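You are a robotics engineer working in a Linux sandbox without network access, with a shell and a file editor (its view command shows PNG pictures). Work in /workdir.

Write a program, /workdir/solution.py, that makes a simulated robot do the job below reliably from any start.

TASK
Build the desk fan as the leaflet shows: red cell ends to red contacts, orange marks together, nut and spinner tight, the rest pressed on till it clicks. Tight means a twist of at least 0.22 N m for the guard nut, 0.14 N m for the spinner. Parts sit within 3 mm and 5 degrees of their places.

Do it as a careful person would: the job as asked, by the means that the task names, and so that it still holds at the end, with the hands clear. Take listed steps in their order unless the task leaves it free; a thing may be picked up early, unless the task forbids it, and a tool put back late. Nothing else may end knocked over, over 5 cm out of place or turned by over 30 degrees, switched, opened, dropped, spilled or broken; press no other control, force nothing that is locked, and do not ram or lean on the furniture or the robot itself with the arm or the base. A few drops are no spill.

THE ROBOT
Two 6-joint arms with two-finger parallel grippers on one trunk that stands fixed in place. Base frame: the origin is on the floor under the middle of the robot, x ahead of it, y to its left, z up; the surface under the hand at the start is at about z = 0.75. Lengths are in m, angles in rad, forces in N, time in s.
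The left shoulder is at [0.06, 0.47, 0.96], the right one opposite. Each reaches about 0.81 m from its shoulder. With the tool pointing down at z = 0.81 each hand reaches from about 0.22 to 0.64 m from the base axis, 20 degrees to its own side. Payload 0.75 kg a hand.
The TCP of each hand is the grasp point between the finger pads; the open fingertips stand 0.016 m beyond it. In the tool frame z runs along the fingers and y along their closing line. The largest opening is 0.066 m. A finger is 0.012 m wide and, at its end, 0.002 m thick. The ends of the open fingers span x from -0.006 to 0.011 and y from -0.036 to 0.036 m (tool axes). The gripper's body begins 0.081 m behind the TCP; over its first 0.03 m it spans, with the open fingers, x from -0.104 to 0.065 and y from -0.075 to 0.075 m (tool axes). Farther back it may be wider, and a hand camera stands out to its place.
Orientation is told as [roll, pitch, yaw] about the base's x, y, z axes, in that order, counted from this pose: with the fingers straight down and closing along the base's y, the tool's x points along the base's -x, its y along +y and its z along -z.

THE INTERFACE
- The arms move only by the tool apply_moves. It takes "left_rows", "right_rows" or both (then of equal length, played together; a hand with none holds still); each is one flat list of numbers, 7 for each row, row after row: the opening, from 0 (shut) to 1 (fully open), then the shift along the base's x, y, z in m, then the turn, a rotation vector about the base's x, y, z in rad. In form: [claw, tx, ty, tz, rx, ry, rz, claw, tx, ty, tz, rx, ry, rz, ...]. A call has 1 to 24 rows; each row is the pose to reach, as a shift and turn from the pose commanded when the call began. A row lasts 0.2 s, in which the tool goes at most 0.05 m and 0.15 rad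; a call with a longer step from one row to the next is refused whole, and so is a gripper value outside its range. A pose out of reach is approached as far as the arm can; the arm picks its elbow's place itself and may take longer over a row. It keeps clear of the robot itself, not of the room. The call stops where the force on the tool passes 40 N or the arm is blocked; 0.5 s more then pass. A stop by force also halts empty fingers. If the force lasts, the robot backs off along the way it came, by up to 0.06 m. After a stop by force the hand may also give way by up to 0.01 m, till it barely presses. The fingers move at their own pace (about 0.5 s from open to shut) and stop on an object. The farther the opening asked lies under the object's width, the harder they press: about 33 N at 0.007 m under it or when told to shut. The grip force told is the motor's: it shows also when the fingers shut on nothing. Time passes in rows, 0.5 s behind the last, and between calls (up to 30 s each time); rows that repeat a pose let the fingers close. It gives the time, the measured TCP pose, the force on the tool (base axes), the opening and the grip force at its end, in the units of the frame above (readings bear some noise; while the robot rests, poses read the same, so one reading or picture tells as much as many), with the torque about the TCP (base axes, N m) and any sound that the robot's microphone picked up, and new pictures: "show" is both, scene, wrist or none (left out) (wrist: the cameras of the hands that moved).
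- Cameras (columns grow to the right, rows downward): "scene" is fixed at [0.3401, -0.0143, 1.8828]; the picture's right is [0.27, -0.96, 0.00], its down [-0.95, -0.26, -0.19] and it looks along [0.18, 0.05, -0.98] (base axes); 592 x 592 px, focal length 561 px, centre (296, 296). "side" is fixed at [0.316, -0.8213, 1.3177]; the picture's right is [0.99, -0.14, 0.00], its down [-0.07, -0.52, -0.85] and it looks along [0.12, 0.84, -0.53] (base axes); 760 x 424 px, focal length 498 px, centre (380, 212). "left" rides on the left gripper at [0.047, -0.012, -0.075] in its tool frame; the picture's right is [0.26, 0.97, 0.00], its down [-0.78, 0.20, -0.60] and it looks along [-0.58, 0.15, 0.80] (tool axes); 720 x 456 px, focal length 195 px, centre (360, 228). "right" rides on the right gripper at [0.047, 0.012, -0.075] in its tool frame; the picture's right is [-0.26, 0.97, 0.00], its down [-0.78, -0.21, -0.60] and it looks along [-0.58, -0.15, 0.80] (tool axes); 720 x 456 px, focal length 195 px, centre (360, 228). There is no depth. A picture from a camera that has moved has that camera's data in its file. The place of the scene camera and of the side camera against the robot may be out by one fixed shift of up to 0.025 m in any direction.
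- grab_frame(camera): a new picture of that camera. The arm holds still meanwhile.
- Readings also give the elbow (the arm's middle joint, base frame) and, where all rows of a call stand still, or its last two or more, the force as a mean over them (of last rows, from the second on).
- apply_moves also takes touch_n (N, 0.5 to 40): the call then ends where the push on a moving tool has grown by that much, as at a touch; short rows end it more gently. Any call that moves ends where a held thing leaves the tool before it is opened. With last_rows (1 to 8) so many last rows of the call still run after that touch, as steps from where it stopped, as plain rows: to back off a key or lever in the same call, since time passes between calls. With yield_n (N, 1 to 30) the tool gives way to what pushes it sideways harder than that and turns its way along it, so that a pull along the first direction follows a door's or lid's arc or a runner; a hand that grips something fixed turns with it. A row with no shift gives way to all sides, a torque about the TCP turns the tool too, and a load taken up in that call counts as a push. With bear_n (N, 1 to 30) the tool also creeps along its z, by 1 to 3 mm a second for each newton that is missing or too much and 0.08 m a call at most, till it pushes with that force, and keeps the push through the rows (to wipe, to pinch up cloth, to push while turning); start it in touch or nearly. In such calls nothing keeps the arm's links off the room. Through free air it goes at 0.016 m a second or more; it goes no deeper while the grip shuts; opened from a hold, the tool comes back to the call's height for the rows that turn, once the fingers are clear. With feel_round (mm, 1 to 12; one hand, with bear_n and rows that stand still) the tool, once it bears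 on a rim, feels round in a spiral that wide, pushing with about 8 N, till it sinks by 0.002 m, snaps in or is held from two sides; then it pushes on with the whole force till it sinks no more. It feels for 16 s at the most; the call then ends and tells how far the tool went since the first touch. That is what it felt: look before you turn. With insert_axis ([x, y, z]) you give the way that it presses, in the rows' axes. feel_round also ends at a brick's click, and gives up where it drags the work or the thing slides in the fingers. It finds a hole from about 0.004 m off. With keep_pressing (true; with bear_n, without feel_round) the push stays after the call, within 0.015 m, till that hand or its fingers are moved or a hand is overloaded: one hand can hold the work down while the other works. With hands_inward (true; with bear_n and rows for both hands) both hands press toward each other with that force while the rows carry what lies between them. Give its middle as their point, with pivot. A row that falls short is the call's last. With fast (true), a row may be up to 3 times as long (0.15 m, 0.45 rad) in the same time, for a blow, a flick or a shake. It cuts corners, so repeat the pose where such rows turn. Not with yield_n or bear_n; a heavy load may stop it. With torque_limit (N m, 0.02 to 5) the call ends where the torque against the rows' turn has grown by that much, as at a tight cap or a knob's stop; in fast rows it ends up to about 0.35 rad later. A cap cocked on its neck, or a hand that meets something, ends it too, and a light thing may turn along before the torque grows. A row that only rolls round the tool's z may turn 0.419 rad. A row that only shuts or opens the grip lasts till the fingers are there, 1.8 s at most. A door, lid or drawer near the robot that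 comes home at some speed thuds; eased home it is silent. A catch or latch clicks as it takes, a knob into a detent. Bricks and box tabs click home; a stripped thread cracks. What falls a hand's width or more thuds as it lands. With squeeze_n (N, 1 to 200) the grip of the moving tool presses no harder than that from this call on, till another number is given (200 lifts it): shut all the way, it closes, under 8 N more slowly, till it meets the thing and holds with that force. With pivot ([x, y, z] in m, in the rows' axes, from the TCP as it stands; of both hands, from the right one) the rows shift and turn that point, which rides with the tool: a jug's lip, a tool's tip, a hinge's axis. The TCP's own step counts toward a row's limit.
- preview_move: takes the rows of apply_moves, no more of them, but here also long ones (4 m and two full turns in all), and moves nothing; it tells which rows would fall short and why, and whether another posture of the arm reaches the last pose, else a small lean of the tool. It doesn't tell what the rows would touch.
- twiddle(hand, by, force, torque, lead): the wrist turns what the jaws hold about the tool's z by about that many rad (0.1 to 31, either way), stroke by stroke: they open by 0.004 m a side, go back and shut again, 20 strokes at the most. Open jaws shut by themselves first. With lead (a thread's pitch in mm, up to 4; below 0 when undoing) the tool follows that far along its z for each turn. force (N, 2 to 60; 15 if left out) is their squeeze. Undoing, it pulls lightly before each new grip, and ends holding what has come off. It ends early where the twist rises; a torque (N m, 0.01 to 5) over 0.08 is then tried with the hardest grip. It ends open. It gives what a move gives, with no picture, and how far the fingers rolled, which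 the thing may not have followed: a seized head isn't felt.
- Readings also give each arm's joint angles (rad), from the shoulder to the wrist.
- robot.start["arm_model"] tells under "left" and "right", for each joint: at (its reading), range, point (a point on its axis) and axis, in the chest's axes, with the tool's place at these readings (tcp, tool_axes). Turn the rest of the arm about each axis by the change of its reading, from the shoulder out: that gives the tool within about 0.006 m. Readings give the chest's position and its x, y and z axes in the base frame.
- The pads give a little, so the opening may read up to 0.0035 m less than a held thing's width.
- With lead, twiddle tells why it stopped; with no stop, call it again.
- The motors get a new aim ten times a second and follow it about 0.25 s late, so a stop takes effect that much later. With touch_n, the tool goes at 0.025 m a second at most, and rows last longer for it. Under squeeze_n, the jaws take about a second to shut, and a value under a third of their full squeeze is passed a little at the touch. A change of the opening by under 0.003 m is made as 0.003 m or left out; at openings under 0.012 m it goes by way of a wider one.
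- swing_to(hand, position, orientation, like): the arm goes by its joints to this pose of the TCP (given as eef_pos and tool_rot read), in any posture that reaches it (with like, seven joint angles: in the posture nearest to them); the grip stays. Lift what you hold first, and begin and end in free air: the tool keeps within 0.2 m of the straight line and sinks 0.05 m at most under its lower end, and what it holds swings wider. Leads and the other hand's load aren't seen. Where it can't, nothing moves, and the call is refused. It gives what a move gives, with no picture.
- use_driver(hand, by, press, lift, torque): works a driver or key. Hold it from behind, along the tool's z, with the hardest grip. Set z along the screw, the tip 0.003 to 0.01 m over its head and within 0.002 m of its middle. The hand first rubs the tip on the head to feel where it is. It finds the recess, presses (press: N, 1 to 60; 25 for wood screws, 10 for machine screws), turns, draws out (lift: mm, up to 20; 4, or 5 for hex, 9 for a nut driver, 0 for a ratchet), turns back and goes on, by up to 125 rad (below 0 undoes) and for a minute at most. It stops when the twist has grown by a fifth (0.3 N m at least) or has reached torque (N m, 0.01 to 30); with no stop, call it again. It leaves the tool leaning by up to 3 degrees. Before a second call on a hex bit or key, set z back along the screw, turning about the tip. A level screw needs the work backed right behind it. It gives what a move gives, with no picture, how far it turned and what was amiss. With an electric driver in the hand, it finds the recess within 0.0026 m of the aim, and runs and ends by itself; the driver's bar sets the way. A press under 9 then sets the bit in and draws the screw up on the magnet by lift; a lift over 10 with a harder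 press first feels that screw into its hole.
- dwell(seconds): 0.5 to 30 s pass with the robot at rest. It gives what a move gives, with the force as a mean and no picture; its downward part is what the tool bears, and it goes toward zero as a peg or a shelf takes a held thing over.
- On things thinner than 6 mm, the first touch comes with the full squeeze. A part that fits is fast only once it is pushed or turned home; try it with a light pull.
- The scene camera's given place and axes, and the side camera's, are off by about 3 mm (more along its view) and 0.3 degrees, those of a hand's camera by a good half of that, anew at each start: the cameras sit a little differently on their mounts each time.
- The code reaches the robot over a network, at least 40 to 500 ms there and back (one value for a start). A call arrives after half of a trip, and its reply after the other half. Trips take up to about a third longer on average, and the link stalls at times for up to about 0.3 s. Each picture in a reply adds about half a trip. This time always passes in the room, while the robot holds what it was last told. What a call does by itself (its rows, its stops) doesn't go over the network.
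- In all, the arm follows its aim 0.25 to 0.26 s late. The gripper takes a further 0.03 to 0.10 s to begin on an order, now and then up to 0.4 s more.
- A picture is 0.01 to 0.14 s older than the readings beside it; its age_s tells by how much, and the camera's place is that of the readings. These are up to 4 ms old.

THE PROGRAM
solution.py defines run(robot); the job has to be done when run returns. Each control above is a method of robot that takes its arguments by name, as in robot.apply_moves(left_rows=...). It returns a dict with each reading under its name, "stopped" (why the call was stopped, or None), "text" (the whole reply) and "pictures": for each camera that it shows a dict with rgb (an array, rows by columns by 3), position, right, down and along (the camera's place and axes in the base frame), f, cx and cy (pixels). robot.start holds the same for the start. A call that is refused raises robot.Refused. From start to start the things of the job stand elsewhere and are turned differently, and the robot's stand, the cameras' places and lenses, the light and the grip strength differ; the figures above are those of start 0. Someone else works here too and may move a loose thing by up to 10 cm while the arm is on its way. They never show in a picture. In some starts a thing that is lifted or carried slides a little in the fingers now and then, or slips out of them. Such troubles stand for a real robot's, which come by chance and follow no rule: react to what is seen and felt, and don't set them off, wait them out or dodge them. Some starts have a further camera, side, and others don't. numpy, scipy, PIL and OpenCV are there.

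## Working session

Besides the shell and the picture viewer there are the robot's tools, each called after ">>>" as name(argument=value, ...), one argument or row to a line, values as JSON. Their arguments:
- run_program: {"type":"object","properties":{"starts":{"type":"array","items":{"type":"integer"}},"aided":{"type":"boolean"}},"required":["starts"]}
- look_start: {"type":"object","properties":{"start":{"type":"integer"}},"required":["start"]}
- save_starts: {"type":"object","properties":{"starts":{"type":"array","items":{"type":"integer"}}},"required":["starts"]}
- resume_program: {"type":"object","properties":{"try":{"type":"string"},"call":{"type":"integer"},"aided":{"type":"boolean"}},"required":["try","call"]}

Start 0 reads:
time_s: 0.0
left_eef_pos: [0.3485, 0.2297, 1.0699]
left_tool_rot: [0.008, 0.012, -0.002]
left_force: [0.5, 0.8, 0.0]
left_ft_torque: [0.04, 0.0, 0.0]
left_gripper_width: 0.0659
left_finger_force: 0.0
left_joint angles: [0.693, 0.065, 0.0, 1.459, 0.002, 1.634, 0.691]
left_elbow: [0.1211, 0.4201, 1.2561]
right_eef_pos: [0.2832, -0.0549, 1.0844]
right_tool_rot: [-0.014, 0.009, 0.005]
right_force: [-0.2, -0.7, -1.2]
right_ft_torque: [-0.03, -0.06, -0.03]
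right_gripper_width: 0.0659
right_finger_force: 0.1
right_joint angles: [1.077, 0.457, 0.0, 0.84, 0.002, 1.862, 1.072]
right_elbow: [0.1479, -0.306, 1.2033]
chest position: [0.0001, 0.0002, 0.9601]
chest axes: [[1.0, 0.0, 0.0], [0.0, 1.0, 0.0], [0.0, 0.0, 1.0]]
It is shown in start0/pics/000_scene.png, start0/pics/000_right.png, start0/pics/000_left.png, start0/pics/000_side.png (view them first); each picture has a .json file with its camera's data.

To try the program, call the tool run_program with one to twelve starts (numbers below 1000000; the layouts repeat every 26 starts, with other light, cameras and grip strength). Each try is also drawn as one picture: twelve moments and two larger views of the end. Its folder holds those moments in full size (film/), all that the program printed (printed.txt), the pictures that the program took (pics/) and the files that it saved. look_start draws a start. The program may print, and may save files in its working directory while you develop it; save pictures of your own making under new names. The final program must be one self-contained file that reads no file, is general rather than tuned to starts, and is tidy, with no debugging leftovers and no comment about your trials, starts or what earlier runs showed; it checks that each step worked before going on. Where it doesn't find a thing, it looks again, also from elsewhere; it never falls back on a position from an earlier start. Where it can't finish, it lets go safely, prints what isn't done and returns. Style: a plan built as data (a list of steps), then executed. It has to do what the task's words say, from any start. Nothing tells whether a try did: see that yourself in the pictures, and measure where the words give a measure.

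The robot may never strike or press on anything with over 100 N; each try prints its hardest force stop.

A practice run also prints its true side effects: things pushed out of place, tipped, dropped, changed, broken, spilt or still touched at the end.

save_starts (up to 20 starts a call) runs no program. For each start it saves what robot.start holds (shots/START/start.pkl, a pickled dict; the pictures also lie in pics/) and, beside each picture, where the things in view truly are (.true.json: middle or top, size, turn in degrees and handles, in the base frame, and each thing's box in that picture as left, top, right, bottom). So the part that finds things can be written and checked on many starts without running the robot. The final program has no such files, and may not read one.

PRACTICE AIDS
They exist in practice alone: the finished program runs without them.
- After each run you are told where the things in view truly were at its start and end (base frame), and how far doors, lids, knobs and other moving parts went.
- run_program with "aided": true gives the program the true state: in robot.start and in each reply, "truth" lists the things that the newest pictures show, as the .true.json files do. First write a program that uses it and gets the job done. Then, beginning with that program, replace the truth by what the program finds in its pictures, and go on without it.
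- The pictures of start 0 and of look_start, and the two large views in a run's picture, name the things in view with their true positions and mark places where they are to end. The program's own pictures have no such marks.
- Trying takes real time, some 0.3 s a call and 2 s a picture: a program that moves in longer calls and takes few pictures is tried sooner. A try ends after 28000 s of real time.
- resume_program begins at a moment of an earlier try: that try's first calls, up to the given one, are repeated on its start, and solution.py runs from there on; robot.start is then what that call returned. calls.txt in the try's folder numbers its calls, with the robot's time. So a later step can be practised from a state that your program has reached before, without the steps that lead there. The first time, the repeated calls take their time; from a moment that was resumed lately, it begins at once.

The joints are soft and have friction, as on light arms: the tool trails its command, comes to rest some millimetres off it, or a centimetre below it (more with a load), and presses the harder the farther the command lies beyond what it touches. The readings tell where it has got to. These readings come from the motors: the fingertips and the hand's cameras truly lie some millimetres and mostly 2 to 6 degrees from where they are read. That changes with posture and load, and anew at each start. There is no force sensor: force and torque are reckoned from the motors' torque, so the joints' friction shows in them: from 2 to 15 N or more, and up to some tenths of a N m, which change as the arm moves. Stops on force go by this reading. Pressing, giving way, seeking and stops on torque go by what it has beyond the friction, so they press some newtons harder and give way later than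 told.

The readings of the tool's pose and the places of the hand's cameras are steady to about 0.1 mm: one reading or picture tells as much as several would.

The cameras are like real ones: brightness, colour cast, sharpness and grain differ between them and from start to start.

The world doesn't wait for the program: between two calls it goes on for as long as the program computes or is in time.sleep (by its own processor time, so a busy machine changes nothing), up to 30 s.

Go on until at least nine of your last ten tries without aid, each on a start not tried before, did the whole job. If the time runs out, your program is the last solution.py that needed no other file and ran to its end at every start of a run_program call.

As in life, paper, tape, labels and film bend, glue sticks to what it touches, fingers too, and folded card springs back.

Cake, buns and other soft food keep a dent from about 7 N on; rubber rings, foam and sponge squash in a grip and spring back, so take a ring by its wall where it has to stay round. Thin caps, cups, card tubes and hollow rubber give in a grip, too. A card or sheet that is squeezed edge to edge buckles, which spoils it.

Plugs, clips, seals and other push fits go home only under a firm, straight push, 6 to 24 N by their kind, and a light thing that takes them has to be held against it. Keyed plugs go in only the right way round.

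```bash
cd /workdir; ls -laR . | head -60; cat start0/pics/*.json; nproc; free -g; python3 -c "import cv2,scipy,numpy;print(cv2.__version__,scipy.__version__,numpy.__version__)"; pip list 2>/dev/null
```

```text
.:
total 16
drwxr-xr-x  4 agent agent 4096 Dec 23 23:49 .
drwxr-xr-x 22 root  root  4096 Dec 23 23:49 ..
drwxr-xr-x  2 agent agent 4096 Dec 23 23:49 pics
drwxr-xr-x  3 agent agent 4096 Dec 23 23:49 start0

./pics:
total 8
drwxr-xr-x 2 agent agent 4096 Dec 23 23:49 .
drwxr-xr-x 4 agent agent 4096 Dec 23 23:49 ..

./start0:
total 12
drwxr-xr-x 3 agent agent 4096 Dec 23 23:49 .
drwxr-xr-x 4 agent agent 4096 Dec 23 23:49 ..
drwxr-xr-x 2 agent agent 4096 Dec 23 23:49 pics

./start0/pics:
total 1908
drwxr-xr-x 2 agent agent   4096 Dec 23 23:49 .
drwxr-xr-x 3 agent agent   4096 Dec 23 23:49 ..
-rw-r--r-- 1 agent agent    198 Jan  1  1970 000_left.json
-rw-r--r-- 1 agent agent 437729 Jan  1  1970 000_left.png
-rw-r--r-- 1 agent agent    198 Jan  1  1970 000_right.json
-rw-r--r-- 1 agent agent 453979 Jan  1  1970 000_right.png
-rw-r--r-- 1 agent agent    197 Jan  1  1970 000_scene.json
-rw-r--r-- 1 agent agent 494571 Jan  1  1970 000_scene.png
-rw-r--r-- 1 agent agent    197 Jan  1  1970 000_side.json
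-rw-r--r-- 1 agent agent 538163 Jan  1  1970 000_side.png
{"position": [0.3026, 0.2166, 1.1457], "right": [-0.2557, 0.9667, 0.0114], "down": [0.7829, 0.2001, 0.5889], "along": [0.5671, 0.1595, -0.8081], "f": 195.3, "cx": 360.0, "cy": 228.0, "age_s": 0.051}{"position": [0.237, -0.0414, 1.1601], "right": [0.2487, 0.9684, -0.0158], "down": [0.7818, -0.1911, 0.5936], "along": [0.5718, -0.16, -0.8046], "f": 195.3, "cx": 360.0, "cy": 228.0, "age_s": 0.032}{"position": [0.3401, -0.0143, 1.8828], "right": [0.2657, -0.9641, 0.0], "down": [-0.9467, -0.2609, -0.1888], "along": [0.182, 0.0501, -0.982], "f": 560.9, "cx": 296.0, "cy": 296.0, "age_s": 0.019}{"position": [0.316, -0.8213, 1.3177], "right": [0.9902, -0.1397, 0.0], "down": [-0.074, -0.5241, -0.8484], "along": [0.1186, 0.8401, -0.5293], "f": 498.3, "cx": 380.0, "cy": 212.0, "age_s": 0.042}2
               total        used        free      shared  buff/cache   available
Mem:               3           0           3           0           0           3
Swap:              0           0           0
4.12.0 1.16.1 2.3.5
```

View /workdir/start0/pics/000_scene.png

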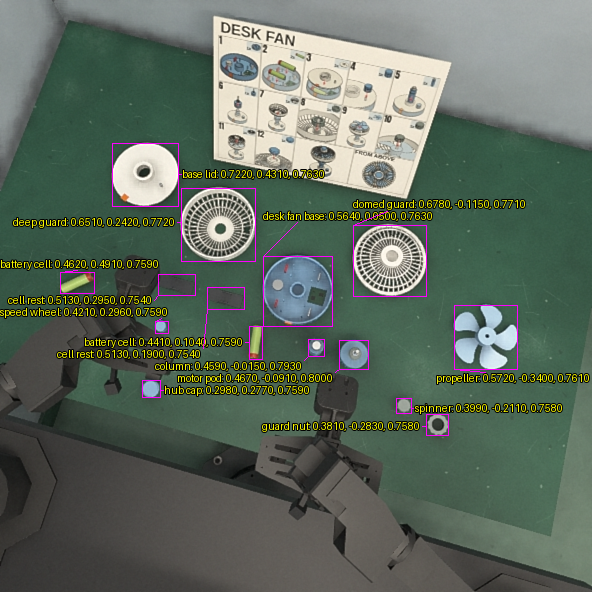

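View /workdir/start0/pics/000_right.png

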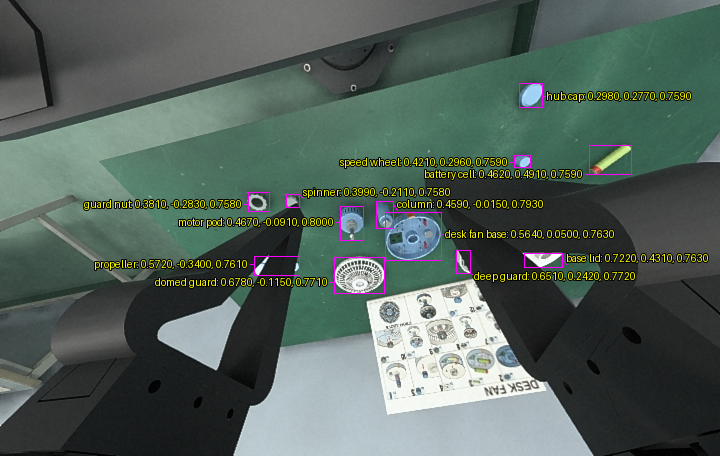

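View /workdir/start0/pics/000_left.png

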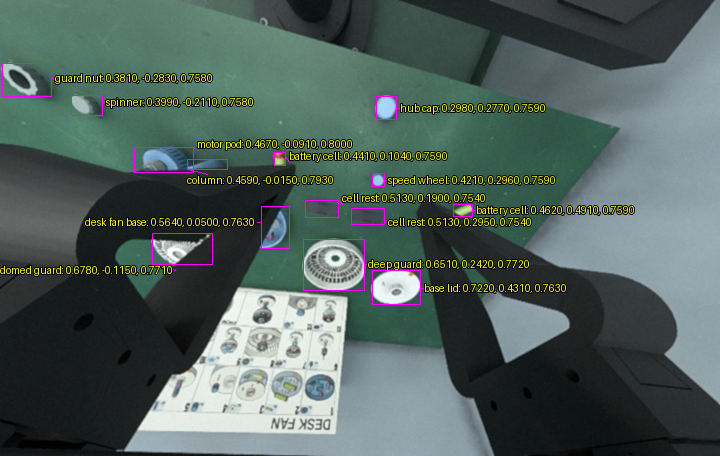

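View /workdir/start0/pics/000_side.png

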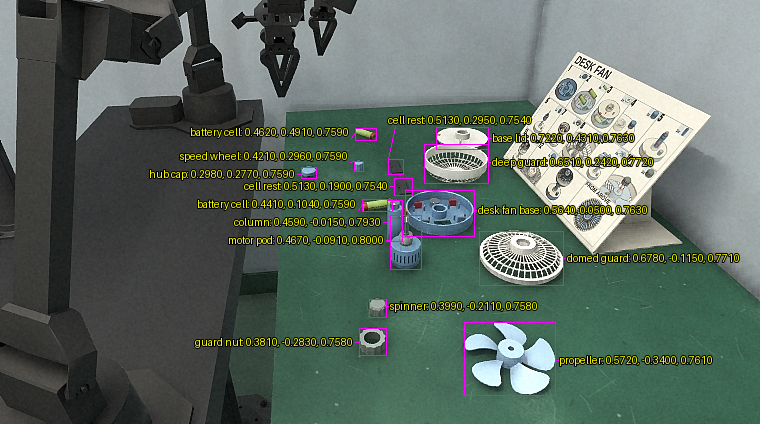

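>>> save_starts(
  starts=[0,1,2,3,4,5,6,7,8,9,10,11,12,13,14,15,16,17,18,19],
)

```text
shots/0: start.pkl, pics/000_scene.true.json, pics/000_right.true.json, pics/000_left.true.json, pics/000_side.true.json
shots/1: start.pkl, pics/000_scene.true.json, pics/000_right.true.json, pics/000_left.true.json, pics/000_side.true.json
shots/2: start.pkl, pics/000_scene.true.json, pics/000_right.true.json, pics/000_left.true.json, pics/000_side.true.json
shots/3: start.pkl, pics/000_scene.true.json, pics/000_right.true.json, pics/000_left.true.json, pics/000_side.true.json
shots/4: start.pkl, pics/000_scene.true.json, pics/000_right.true.json, pics/000_left.true.json, pics/000_side.true.json
shots/5: start.pkl, pics/000_scene.true.json, pics/000_right.true.json, pics/000_left.true.json, pics/000_side.true.json
shots/6: start.pkl, pics/000_scene.true.json, pics/000_right.true.json, pics/000_left.true.json, pics/000_side.true.json
shots/7: start.pkl, pics/000_scene.true.json, pics/000_right.true.json, pics/000_left.true.json, pics/000_side.true.json
shots/8: start.pkl, pics/000_scene.true.json, pics/000_right.true.json, pics/000_left.true.json, pics/000_side.true.json
shots/9: start.pkl, pics/000_scene.true.json, pics/000_right.true.json, pics/000_left.true.json, pics/000_side.true.json
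shots/10: start.pkl, pics/000_scene.true.json, pics/000_right.true.json, pics/000_left.true.json, pics/000_side.true.json
shots/11: start.pkl, pics/000_scene.true.json, pics/000_right.true.json, pics/000_left.true.json, pics/000_side.true.json
shots/12: start.pkl, pics/000_scene.true.json, pics/000_right.true.json, pics/000_left.true.json, pics/000_side.true.json
shots/13: start.pkl, pics/000_scene.true.json, pics/000_right.true.json, pics/000_left.true.json, pics/000_side.true.json
shots/14: start.pkl, pics/000_scene.true.json, pics/000_right.true.json, pics/000_left.true.json, pics/000_side.true.json
shots/15: start.pkl, pics/000_scene.true.json, pics/000_right.true.json, pics/000_left.true.json, pics/000_side.true.json
shots/16: start.pkl, pics/000_scene.true.json, pics/000_right.true.json, pics/000_left.true.json, pics/000_side.true.json
shots/17: start.pkl, pics/000_scene.true.json, pics/000_right.true.json, pics/000_left.true.json, pics/000_side.true.json
shots/18: start.pkl, pics/000_scene.true.json, pics/000_right.true.json, pics/000_left.true.json, pics/000_side.true.json
shots/19: start.pkl, pics/000_scene.true.json, pics/000_right.true.json, pics/000_left.true.json, pics/000_side.true.json
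```

```bash
cd /workdir; ls -R shots | head -40; cat shots/0/pics/*scene.true.json
```

```text
shots:
0
1
10
11
12
13
14
15
16
17
18
19
2
3
4
5
6
7
8
9

shots/0:
pics
start.pkl

shots/0/pics:
000_left.json
000_left.png
000_left.true.json
000_right.json
000_right.png
000_right.true.json
000_scene.json
000_scene.png
000_scene.true.json
000_side.json
000_side.png
000_side.true.json

{"time_s": 0.0, "things": [{"name": "desk fan base", "centre": [0.564, 0.05, 0.763], "size": [0.14, 0.143, 0.026], "yaw": -90.0, "tilt": 0, "foot_top_z": [0.75, 0.776], "box": [263, 256, 332, 326]}, {"name": "deep guard", "centre": [0.651, 0.242, 0.772], "size": [0.15, 0.15, 0.044], "yaw": -178.0, "tilt": 0, "foot_top_z": [0.75, 0.794], "box": [181, 188, 255, 261]}, {"name": "propeller", "centre": [0.572, -0.34, 0.761], "size": [0.13, 0.127, 0.023], "yaw": 130.0, "tilt": 0, "foot_top_z": [0.75, 0.773], "box": [454, 305, 517, 369]}, {"name": "battery cell", "centre": [0.441, 0.104, 0.759], "size": [0.065, 0.018, 0.018], "yaw": 8.0, "tilt": 0, "foot_top_z": [0.75, 0.768], "box": [249, 326, 262, 359]}, {"name": "battery cell", "centre": [0.462, 0.491, 0.759], "size": [0.065, 0.018, 0.018], "yaw": 132.0, "tilt": 0, "foot_top_z": [0.75, 0.768], "box": [60, 272, 94, 293]}, {"name": "base lid", "centre": [0.722, 0.431, 0.763], "size": [0.14, 0.143, 0.026], "yaw": -112.0, "tilt": 0, "foot_top_z": [0.75, 0.776], "box": [112, 143, 178, 206]}, {"name": "speed wheel", "centre": [0.421, 0.296, 0.759], "size": [0.022, 0.022, 0.018], "yaw": 41.0, "tilt": 0, "foot_top_z": [0.75, 0.768], "box": [155, 321, 168, 333]}, {"name": "column", "centre": [0.459, -0.015, 0.793], "size": [0.028, 0.028, 0.086], "yaw": 161.0, "tilt": 0, "foot_top_z": [0.75, 0.836], "box": [308, 339, 324, 356]}, {"name": "motor pod", "centre":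 [0.467, -0.091, 0.8], "size": [0.054, 0.054, 0.101], "yaw": -134.0, "tilt": 0, "foot_top_z": [0.75, 0.851], "box": [339, 340, 368, 369]}, {"name": "guard nut", "centre": [0.381, -0.283, 0.758], "size": [0.04, 0.04, 0.016], "yaw": 36.0, "tilt": 0, "foot_top_z": [0.75, 0.766], "box": [426, 414, 448, 435]}, {"name": "spinner", "centre": [0.399, -0.211, 0.758], "size": [0.028, 0.028, 0.016], "yaw": -51.0, "tilt": 0, "foot_top_z": [0.75, 0.766], "box": [396, 398, 411, 413]}, {"name": "domed guard", "centre": [0.678, -0.115, 0.771], "size": [0.15, 0.15, 0.042], "yaw": -88.0, "tilt": 0, "foot_top_z": [0.75, 0.792], "box": [353, 225, 426, 296]}, {"name": "hub cap", "centre": [0.298, 0.277, 0.759], "size": [0.034, 0.034, 0.018], "yaw": -157.0, "tilt": 0, "foot_top_z": [0.75, 0.768], "box": [142, 380, 160, 397]}, {"name": "cell rest", "centre": [0.513, 0.19, 0.754], "size": [0.072, 0.028, 0.008], "yaw": -90.0, "tilt": 0, "foot_top_z": [0.75, 0.758], "box": [207, 287, 244, 309]}, {"name": "cell rest", "centre": [0.513, 0.295, 0.754], "size": [0.072, 0.028, 0.008], "yaw": -90.0, "tilt": 0, "foot_top_z": [0.75, 0.758], "box": [158, 274, 195, 295]}]}
```

>>> save_starts(
  starts=[20,21,22,23,24,25,26,27,28,29,30,31,32,33,34,35,36,37,38,39],
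)

```text
shots/20: start.pkl, pics/000_scene.true.json, pics/000_right.true.json, pics/000_left.true.json, pics/000_side.true.json
shots/21: start.pkl, pics/000_scene.true.json, pics/000_right.true.json, pics/000_left.true.json, pics/000_side.true.json
shots/22: start.pkl, pics/000_scene.true.json, pics/000_right.true.json, pics/000_left.true.json, pics/000_side.true.json
shots/23: start.pkl, pics/000_scene.true.json, pics/000_right.true.json, pics/000_left.true.json, pics/000_side.true.json
shots/24: start.pkl, pics/000_scene.true.json, pics/000_right.true.json, pics/000_left.true.json, pics/000_side.true.json
shots/25: start.pkl, pics/000_scene.true.json, pics/000_right.true.json, pics/000_left.true.json, pics/000_side.true.json
shots/26: start.pkl, pics/000_scene.true.json, pics/000_right.true.json, pics/000_left.true.json, pics/000_side.true.json
shots/27: start.pkl, pics/000_scene.true.json, pics/000_right.true.json, pics/000_left.true.json, pics/000_side.true.json
shots/28: start.pkl, pics/000_scene.true.json, pics/000_right.true.json, pics/000_left.true.json, pics/000_side.true.json
shots/29: start.pkl, pics/000_scene.true.json, pics/000_right.true.json, pics/000_left.true.json, pics/000_side.true.json
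shots/30: start.pkl, pics/000_scene.true.json, pics/000_right.true.json, pics/000_left.true.json, pics/000_side.true.json
shots/31: start.pkl, pics/000_scene.true.json, pics/000_right.true.json, pics/000_left.true.json, pics/000_side.true.json
shots/32: start.pkl, pics/000_scene.true.json, pics/000_right.true.json, pics/000_left.true.json, pics/000_side.true.json
shots/33: start.pkl, pics/000_scene.true.json, pics/000_right.true.json, pics/000_left.true.json, pics/000_side.true.json
shots/34: start.pkl, pics/000_scene.true.json, pics/000_right.true.json, pics/000_left.true.json, pics/000_side.true.json
shots/35: start.pkl, pics/000_scene.true.json, pics/000_right.true.json, pics/000_left.true.json, pics/000_side.true.json
shots/36: start.pkl, pics/000_scene.true.json, pics/000_right.true.json, pics/000_left.true.json, pics/000_side.true.json
shots/37: start.pkl, pics/000_scene.true.json, pics/000_right.true.json, pics/000_left.true.json, pics/000_side.true.json
shots/38: start.pkl, pics/000_scene.true.json, pics/000_right.true.json, pics/000_left.true.json, pics/000_side.true.json
shots/39: start.pkl, pics/000_scene.true.json, pics/000_right.true.json, pics/000_left.true.json, pics/000_side.true.json
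```

```bash
cd /workdir; python3 -c "
import pickle,json
import numpy as np
s=pickle.load(open('shots/0/start.pkl','rb'))
for k,v in s.items():
    if k=='pictures':
        for c,p in v.items(): print(c,{a:(b if a!='rgb' else b.shape) for a,b in p.items()})
    else: print(k,repr(v))
from PIL import Image
ims=[Image.open(f'shots/{i}/pics/000_scene.png') for i in range(20)]
print([im.size for im in ims])
for k in range(0,18,6):
    M=Image.new('RGB',(592*3,592*2))
    for j in range(6): M.paste(ims[k+j],(592*(j%3),592*(j//3)))
    M.save(f'/tmp/m{k}.png')
"
```

```text
stopped None
text 'time_s: 0.0\nleft_eef_pos: [0.3485, 0.2297, 1.0699]\nleft_tool_rot: [0.008, 0.012, -0.002]\nleft_force: [0.5, 0.8, 0.0]\nleft_ft_torque: [0.04, 0.0, 0.0]\nleft_gripper_width: 0.0659\nleft_finger_force: 0.0\nleft_joint angles: [0.693, 0.065, 0.0, 1.459, 0.002, 1.634, 0.691]\nleft_elbow: [0.1211, 0.4201, 1.2561]\nright_eef_pos: [0.2832, -0.0549, 1.0844]\nright_tool_rot: [-0.014, 0.009, 0.005]\nright_force: [-0.2, -0.7, -1.2]\nright_ft_torque: [-0.03, -0.06, -0.03]\nright_gripper_width: 0.0659\nright_finger_force: 0.1\nright_joint angles: [1.077, 0.457, 0.0, 0.84, 0.002, 1.862, 1.072]\nright_elbow: [0.1479, -0.306, 1.2033]\nchest position: [0.0001, 0.0002, 0.9601]\nchest axes: [[1.0, 0.0, 0.0], [0.0, 1.0, 0.0], [0.0, 0.0, 1.0]]'
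time_s 0.0
left_eef_pos [0.3485, 0.2297, 1.0699]
left_tool_rot [0.008, 0.012, -0.002]
left_force [0.5, 0.8, 0.0]
left_ft_torque [0.04, 0.0, 0.0]
left_gripper_width 0.0659
left_finger_force 0.0
left_joint angles [0.693, 0.065, 0.0, 1.459, 0.002, 1.634, 0.691]
left_elbow [0.1211, 0.4201, 1.2561]
right_eef_pos [0.2832, -0.0549, 1.0844]
right_tool_rot [-0.014, 0.009, 0.005]
right_force [-0.2, -0.7, -1.2]
right_ft_torque [-0.03, -0.06, -0.03]
right_gripper_width 0.0659
right_finger_force 0.1
right_joint angles [1.077, 0.457, 0.0, 0.84, 0.002, 1.862, 1.072]
right_elbow [0.1479, -0.306, 1.2033]
chest position [0.0001, 0.0002, 0.9601]
chest axes [[1.0, 0.0, 0.0], [0.0, 1.0, 0.0], [0.0, 0.0, 1.0]]
scene {'position': array([ 0.3401, -0.0143,  1.8828]), 'right': array([ 0.2657, -0.9641,  0.    ]), 'down': array([-0.9467, -0.2609, -0.1888]), 'along': array([ 0.182 ,  0.0501, -0.982 ]), 'f': 560.9, 'cx': 296.0, 'cy': 296.0, 'age_s': 0.019, 'rgb': (592, 592, 3)}
right {'position': array([ 0.237 , -0.0414,  1.1601]), 'right': array([ 0.2487,  0.9684, -0.0158]), 'down': array([ 0.7818, -0.1911,  0.5936]), 'along': array([ 0.5718, -0.16  , -0.8046]), 'f': 195.3, 'cx': 360.0, 'cy': 228.0, 'age_s': 0.032, 'rgb': (456, 720, 3)}
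left {'position': array([0.3026, 0.2166, 1.1457]), 'right': array([-0.2557,  0.9667,  0.0114]), 'down': array([0.7829, 0.2001, 0.5889]), 'along': array([ 0.5671,  0.1595, -0.8081]), 'f': 195.3, 'cx': 360.0, 'cy': 228.0, 'age_s': 0.051, 'rgb': (456, 720, 3)}
side {'position': array([ 0.316 , -0.8213,  1.3177]), 'right': array([ 0.9902, -0.1397,  0.    ]), 'down': array([-0.074 , -0.5241, -0.8484]), 'along': array([ 0.1186,  0.8401, -0.5293]), 'f': 498.3, 'cx': 380.0, 'cy': 212.0, 'age_s': 0.042, 'rgb': (424, 760, 3)}
arm_model {'left': {'at': [0.69377, 0.06493, 0.0, 1.45927, 0.00209, 1.63328, 0.69063], 'range': [[-3.05433, 3.05433], [-1.81514, 1.22173], [0.0, 0.0], [0.03491, 3.10669], [-3.05433, 3.05433], [-1.8326, 2.19911], [-3.05433, 3.05433]], 'point': [[0.06, 0.47, -0.048], [0.06, 0.47, 0.0], [0.06, 0.47, 0.0], [0.1207, 0.4195, 0.2955], [0.2743, 0.2918, 0.3048], [0.3511, 0.2279, 0.3095], [0.3497, 0.2288, 0.2048]], 'axis': [[0.0, 0.0, -1.0], [0.6394, 0.7688, 0.0], [0.0, 0.0, 0.0], [0.6394, 0.7688, 0.0], [-0.768, 0.6387, -0.0466], [0.6395, 0.7688, -0.002], [0.0135, -0.0086, 0.9999]], 'slides': [False, False, False, False, False, False, False], 'tcp': [0.3485, 0.2296, 0.1098], 'tool_axes': [[-0.9999, 0.0024, 0.0127], [0.0025, 1.0, 0.0085], [-0.0127, 0.0086, -0.9999]]}, 'right': {'at': [1.07739, 0.45745, 0.0, 0.83881, 0.00087, 1.86227, 1.07146], 'range': [[-3.05433, 3.05433], [-1.81514, 1.22173], [0.0, 0.0], [0.03491, 3.10669], [-3.05433, 3.05433], [-1.8326, 2.19911], [-3.05433, 3.05433]], 'point': [[0.06, -0.47, -0.0481], [0.06, -0.47, 0.0], [0.06, -0.47, 0.0], [0.1481, -0.3063, 0.2429], [0.2392, -0.1367, 0.2971], [0.2848, -0.0519, 0.3242], [0.2839, -0.0534, 0.2195]], 'axis': [[0.0, 0.0, 1.0], [-0.8807, 0.4736, 0.0], [0.0, 0.0, 0.0], [-0.8807, 0.4736, 0.0], [0.4559, 0.8477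, 0.2712], [-0.8809, 0.4734, 0.0009], [-0.0088, -0.0145, -0.9999]], 'slides': [False, False, False, False, False, False, False], 'tcp': [0.2831, -0.0548, 0.1245], 'tool_axes': [[-1.0, -0.0054, 0.0081], [-0.0055, 0.9999, -0.0144], [-0.008, -0.0145, -0.9999]]}}
[(592, 592), (592, 592), (592, 592), (592, 592), (592, 592), (592, 592), (592, 592), (592, 592), (592, 592), (592, 592), (592, 592), (592, 592), (592, 592), (592, 592), (592, 592), (592, 592), (592, 592), (592, 592), (592, 592), (592, 592)]
```

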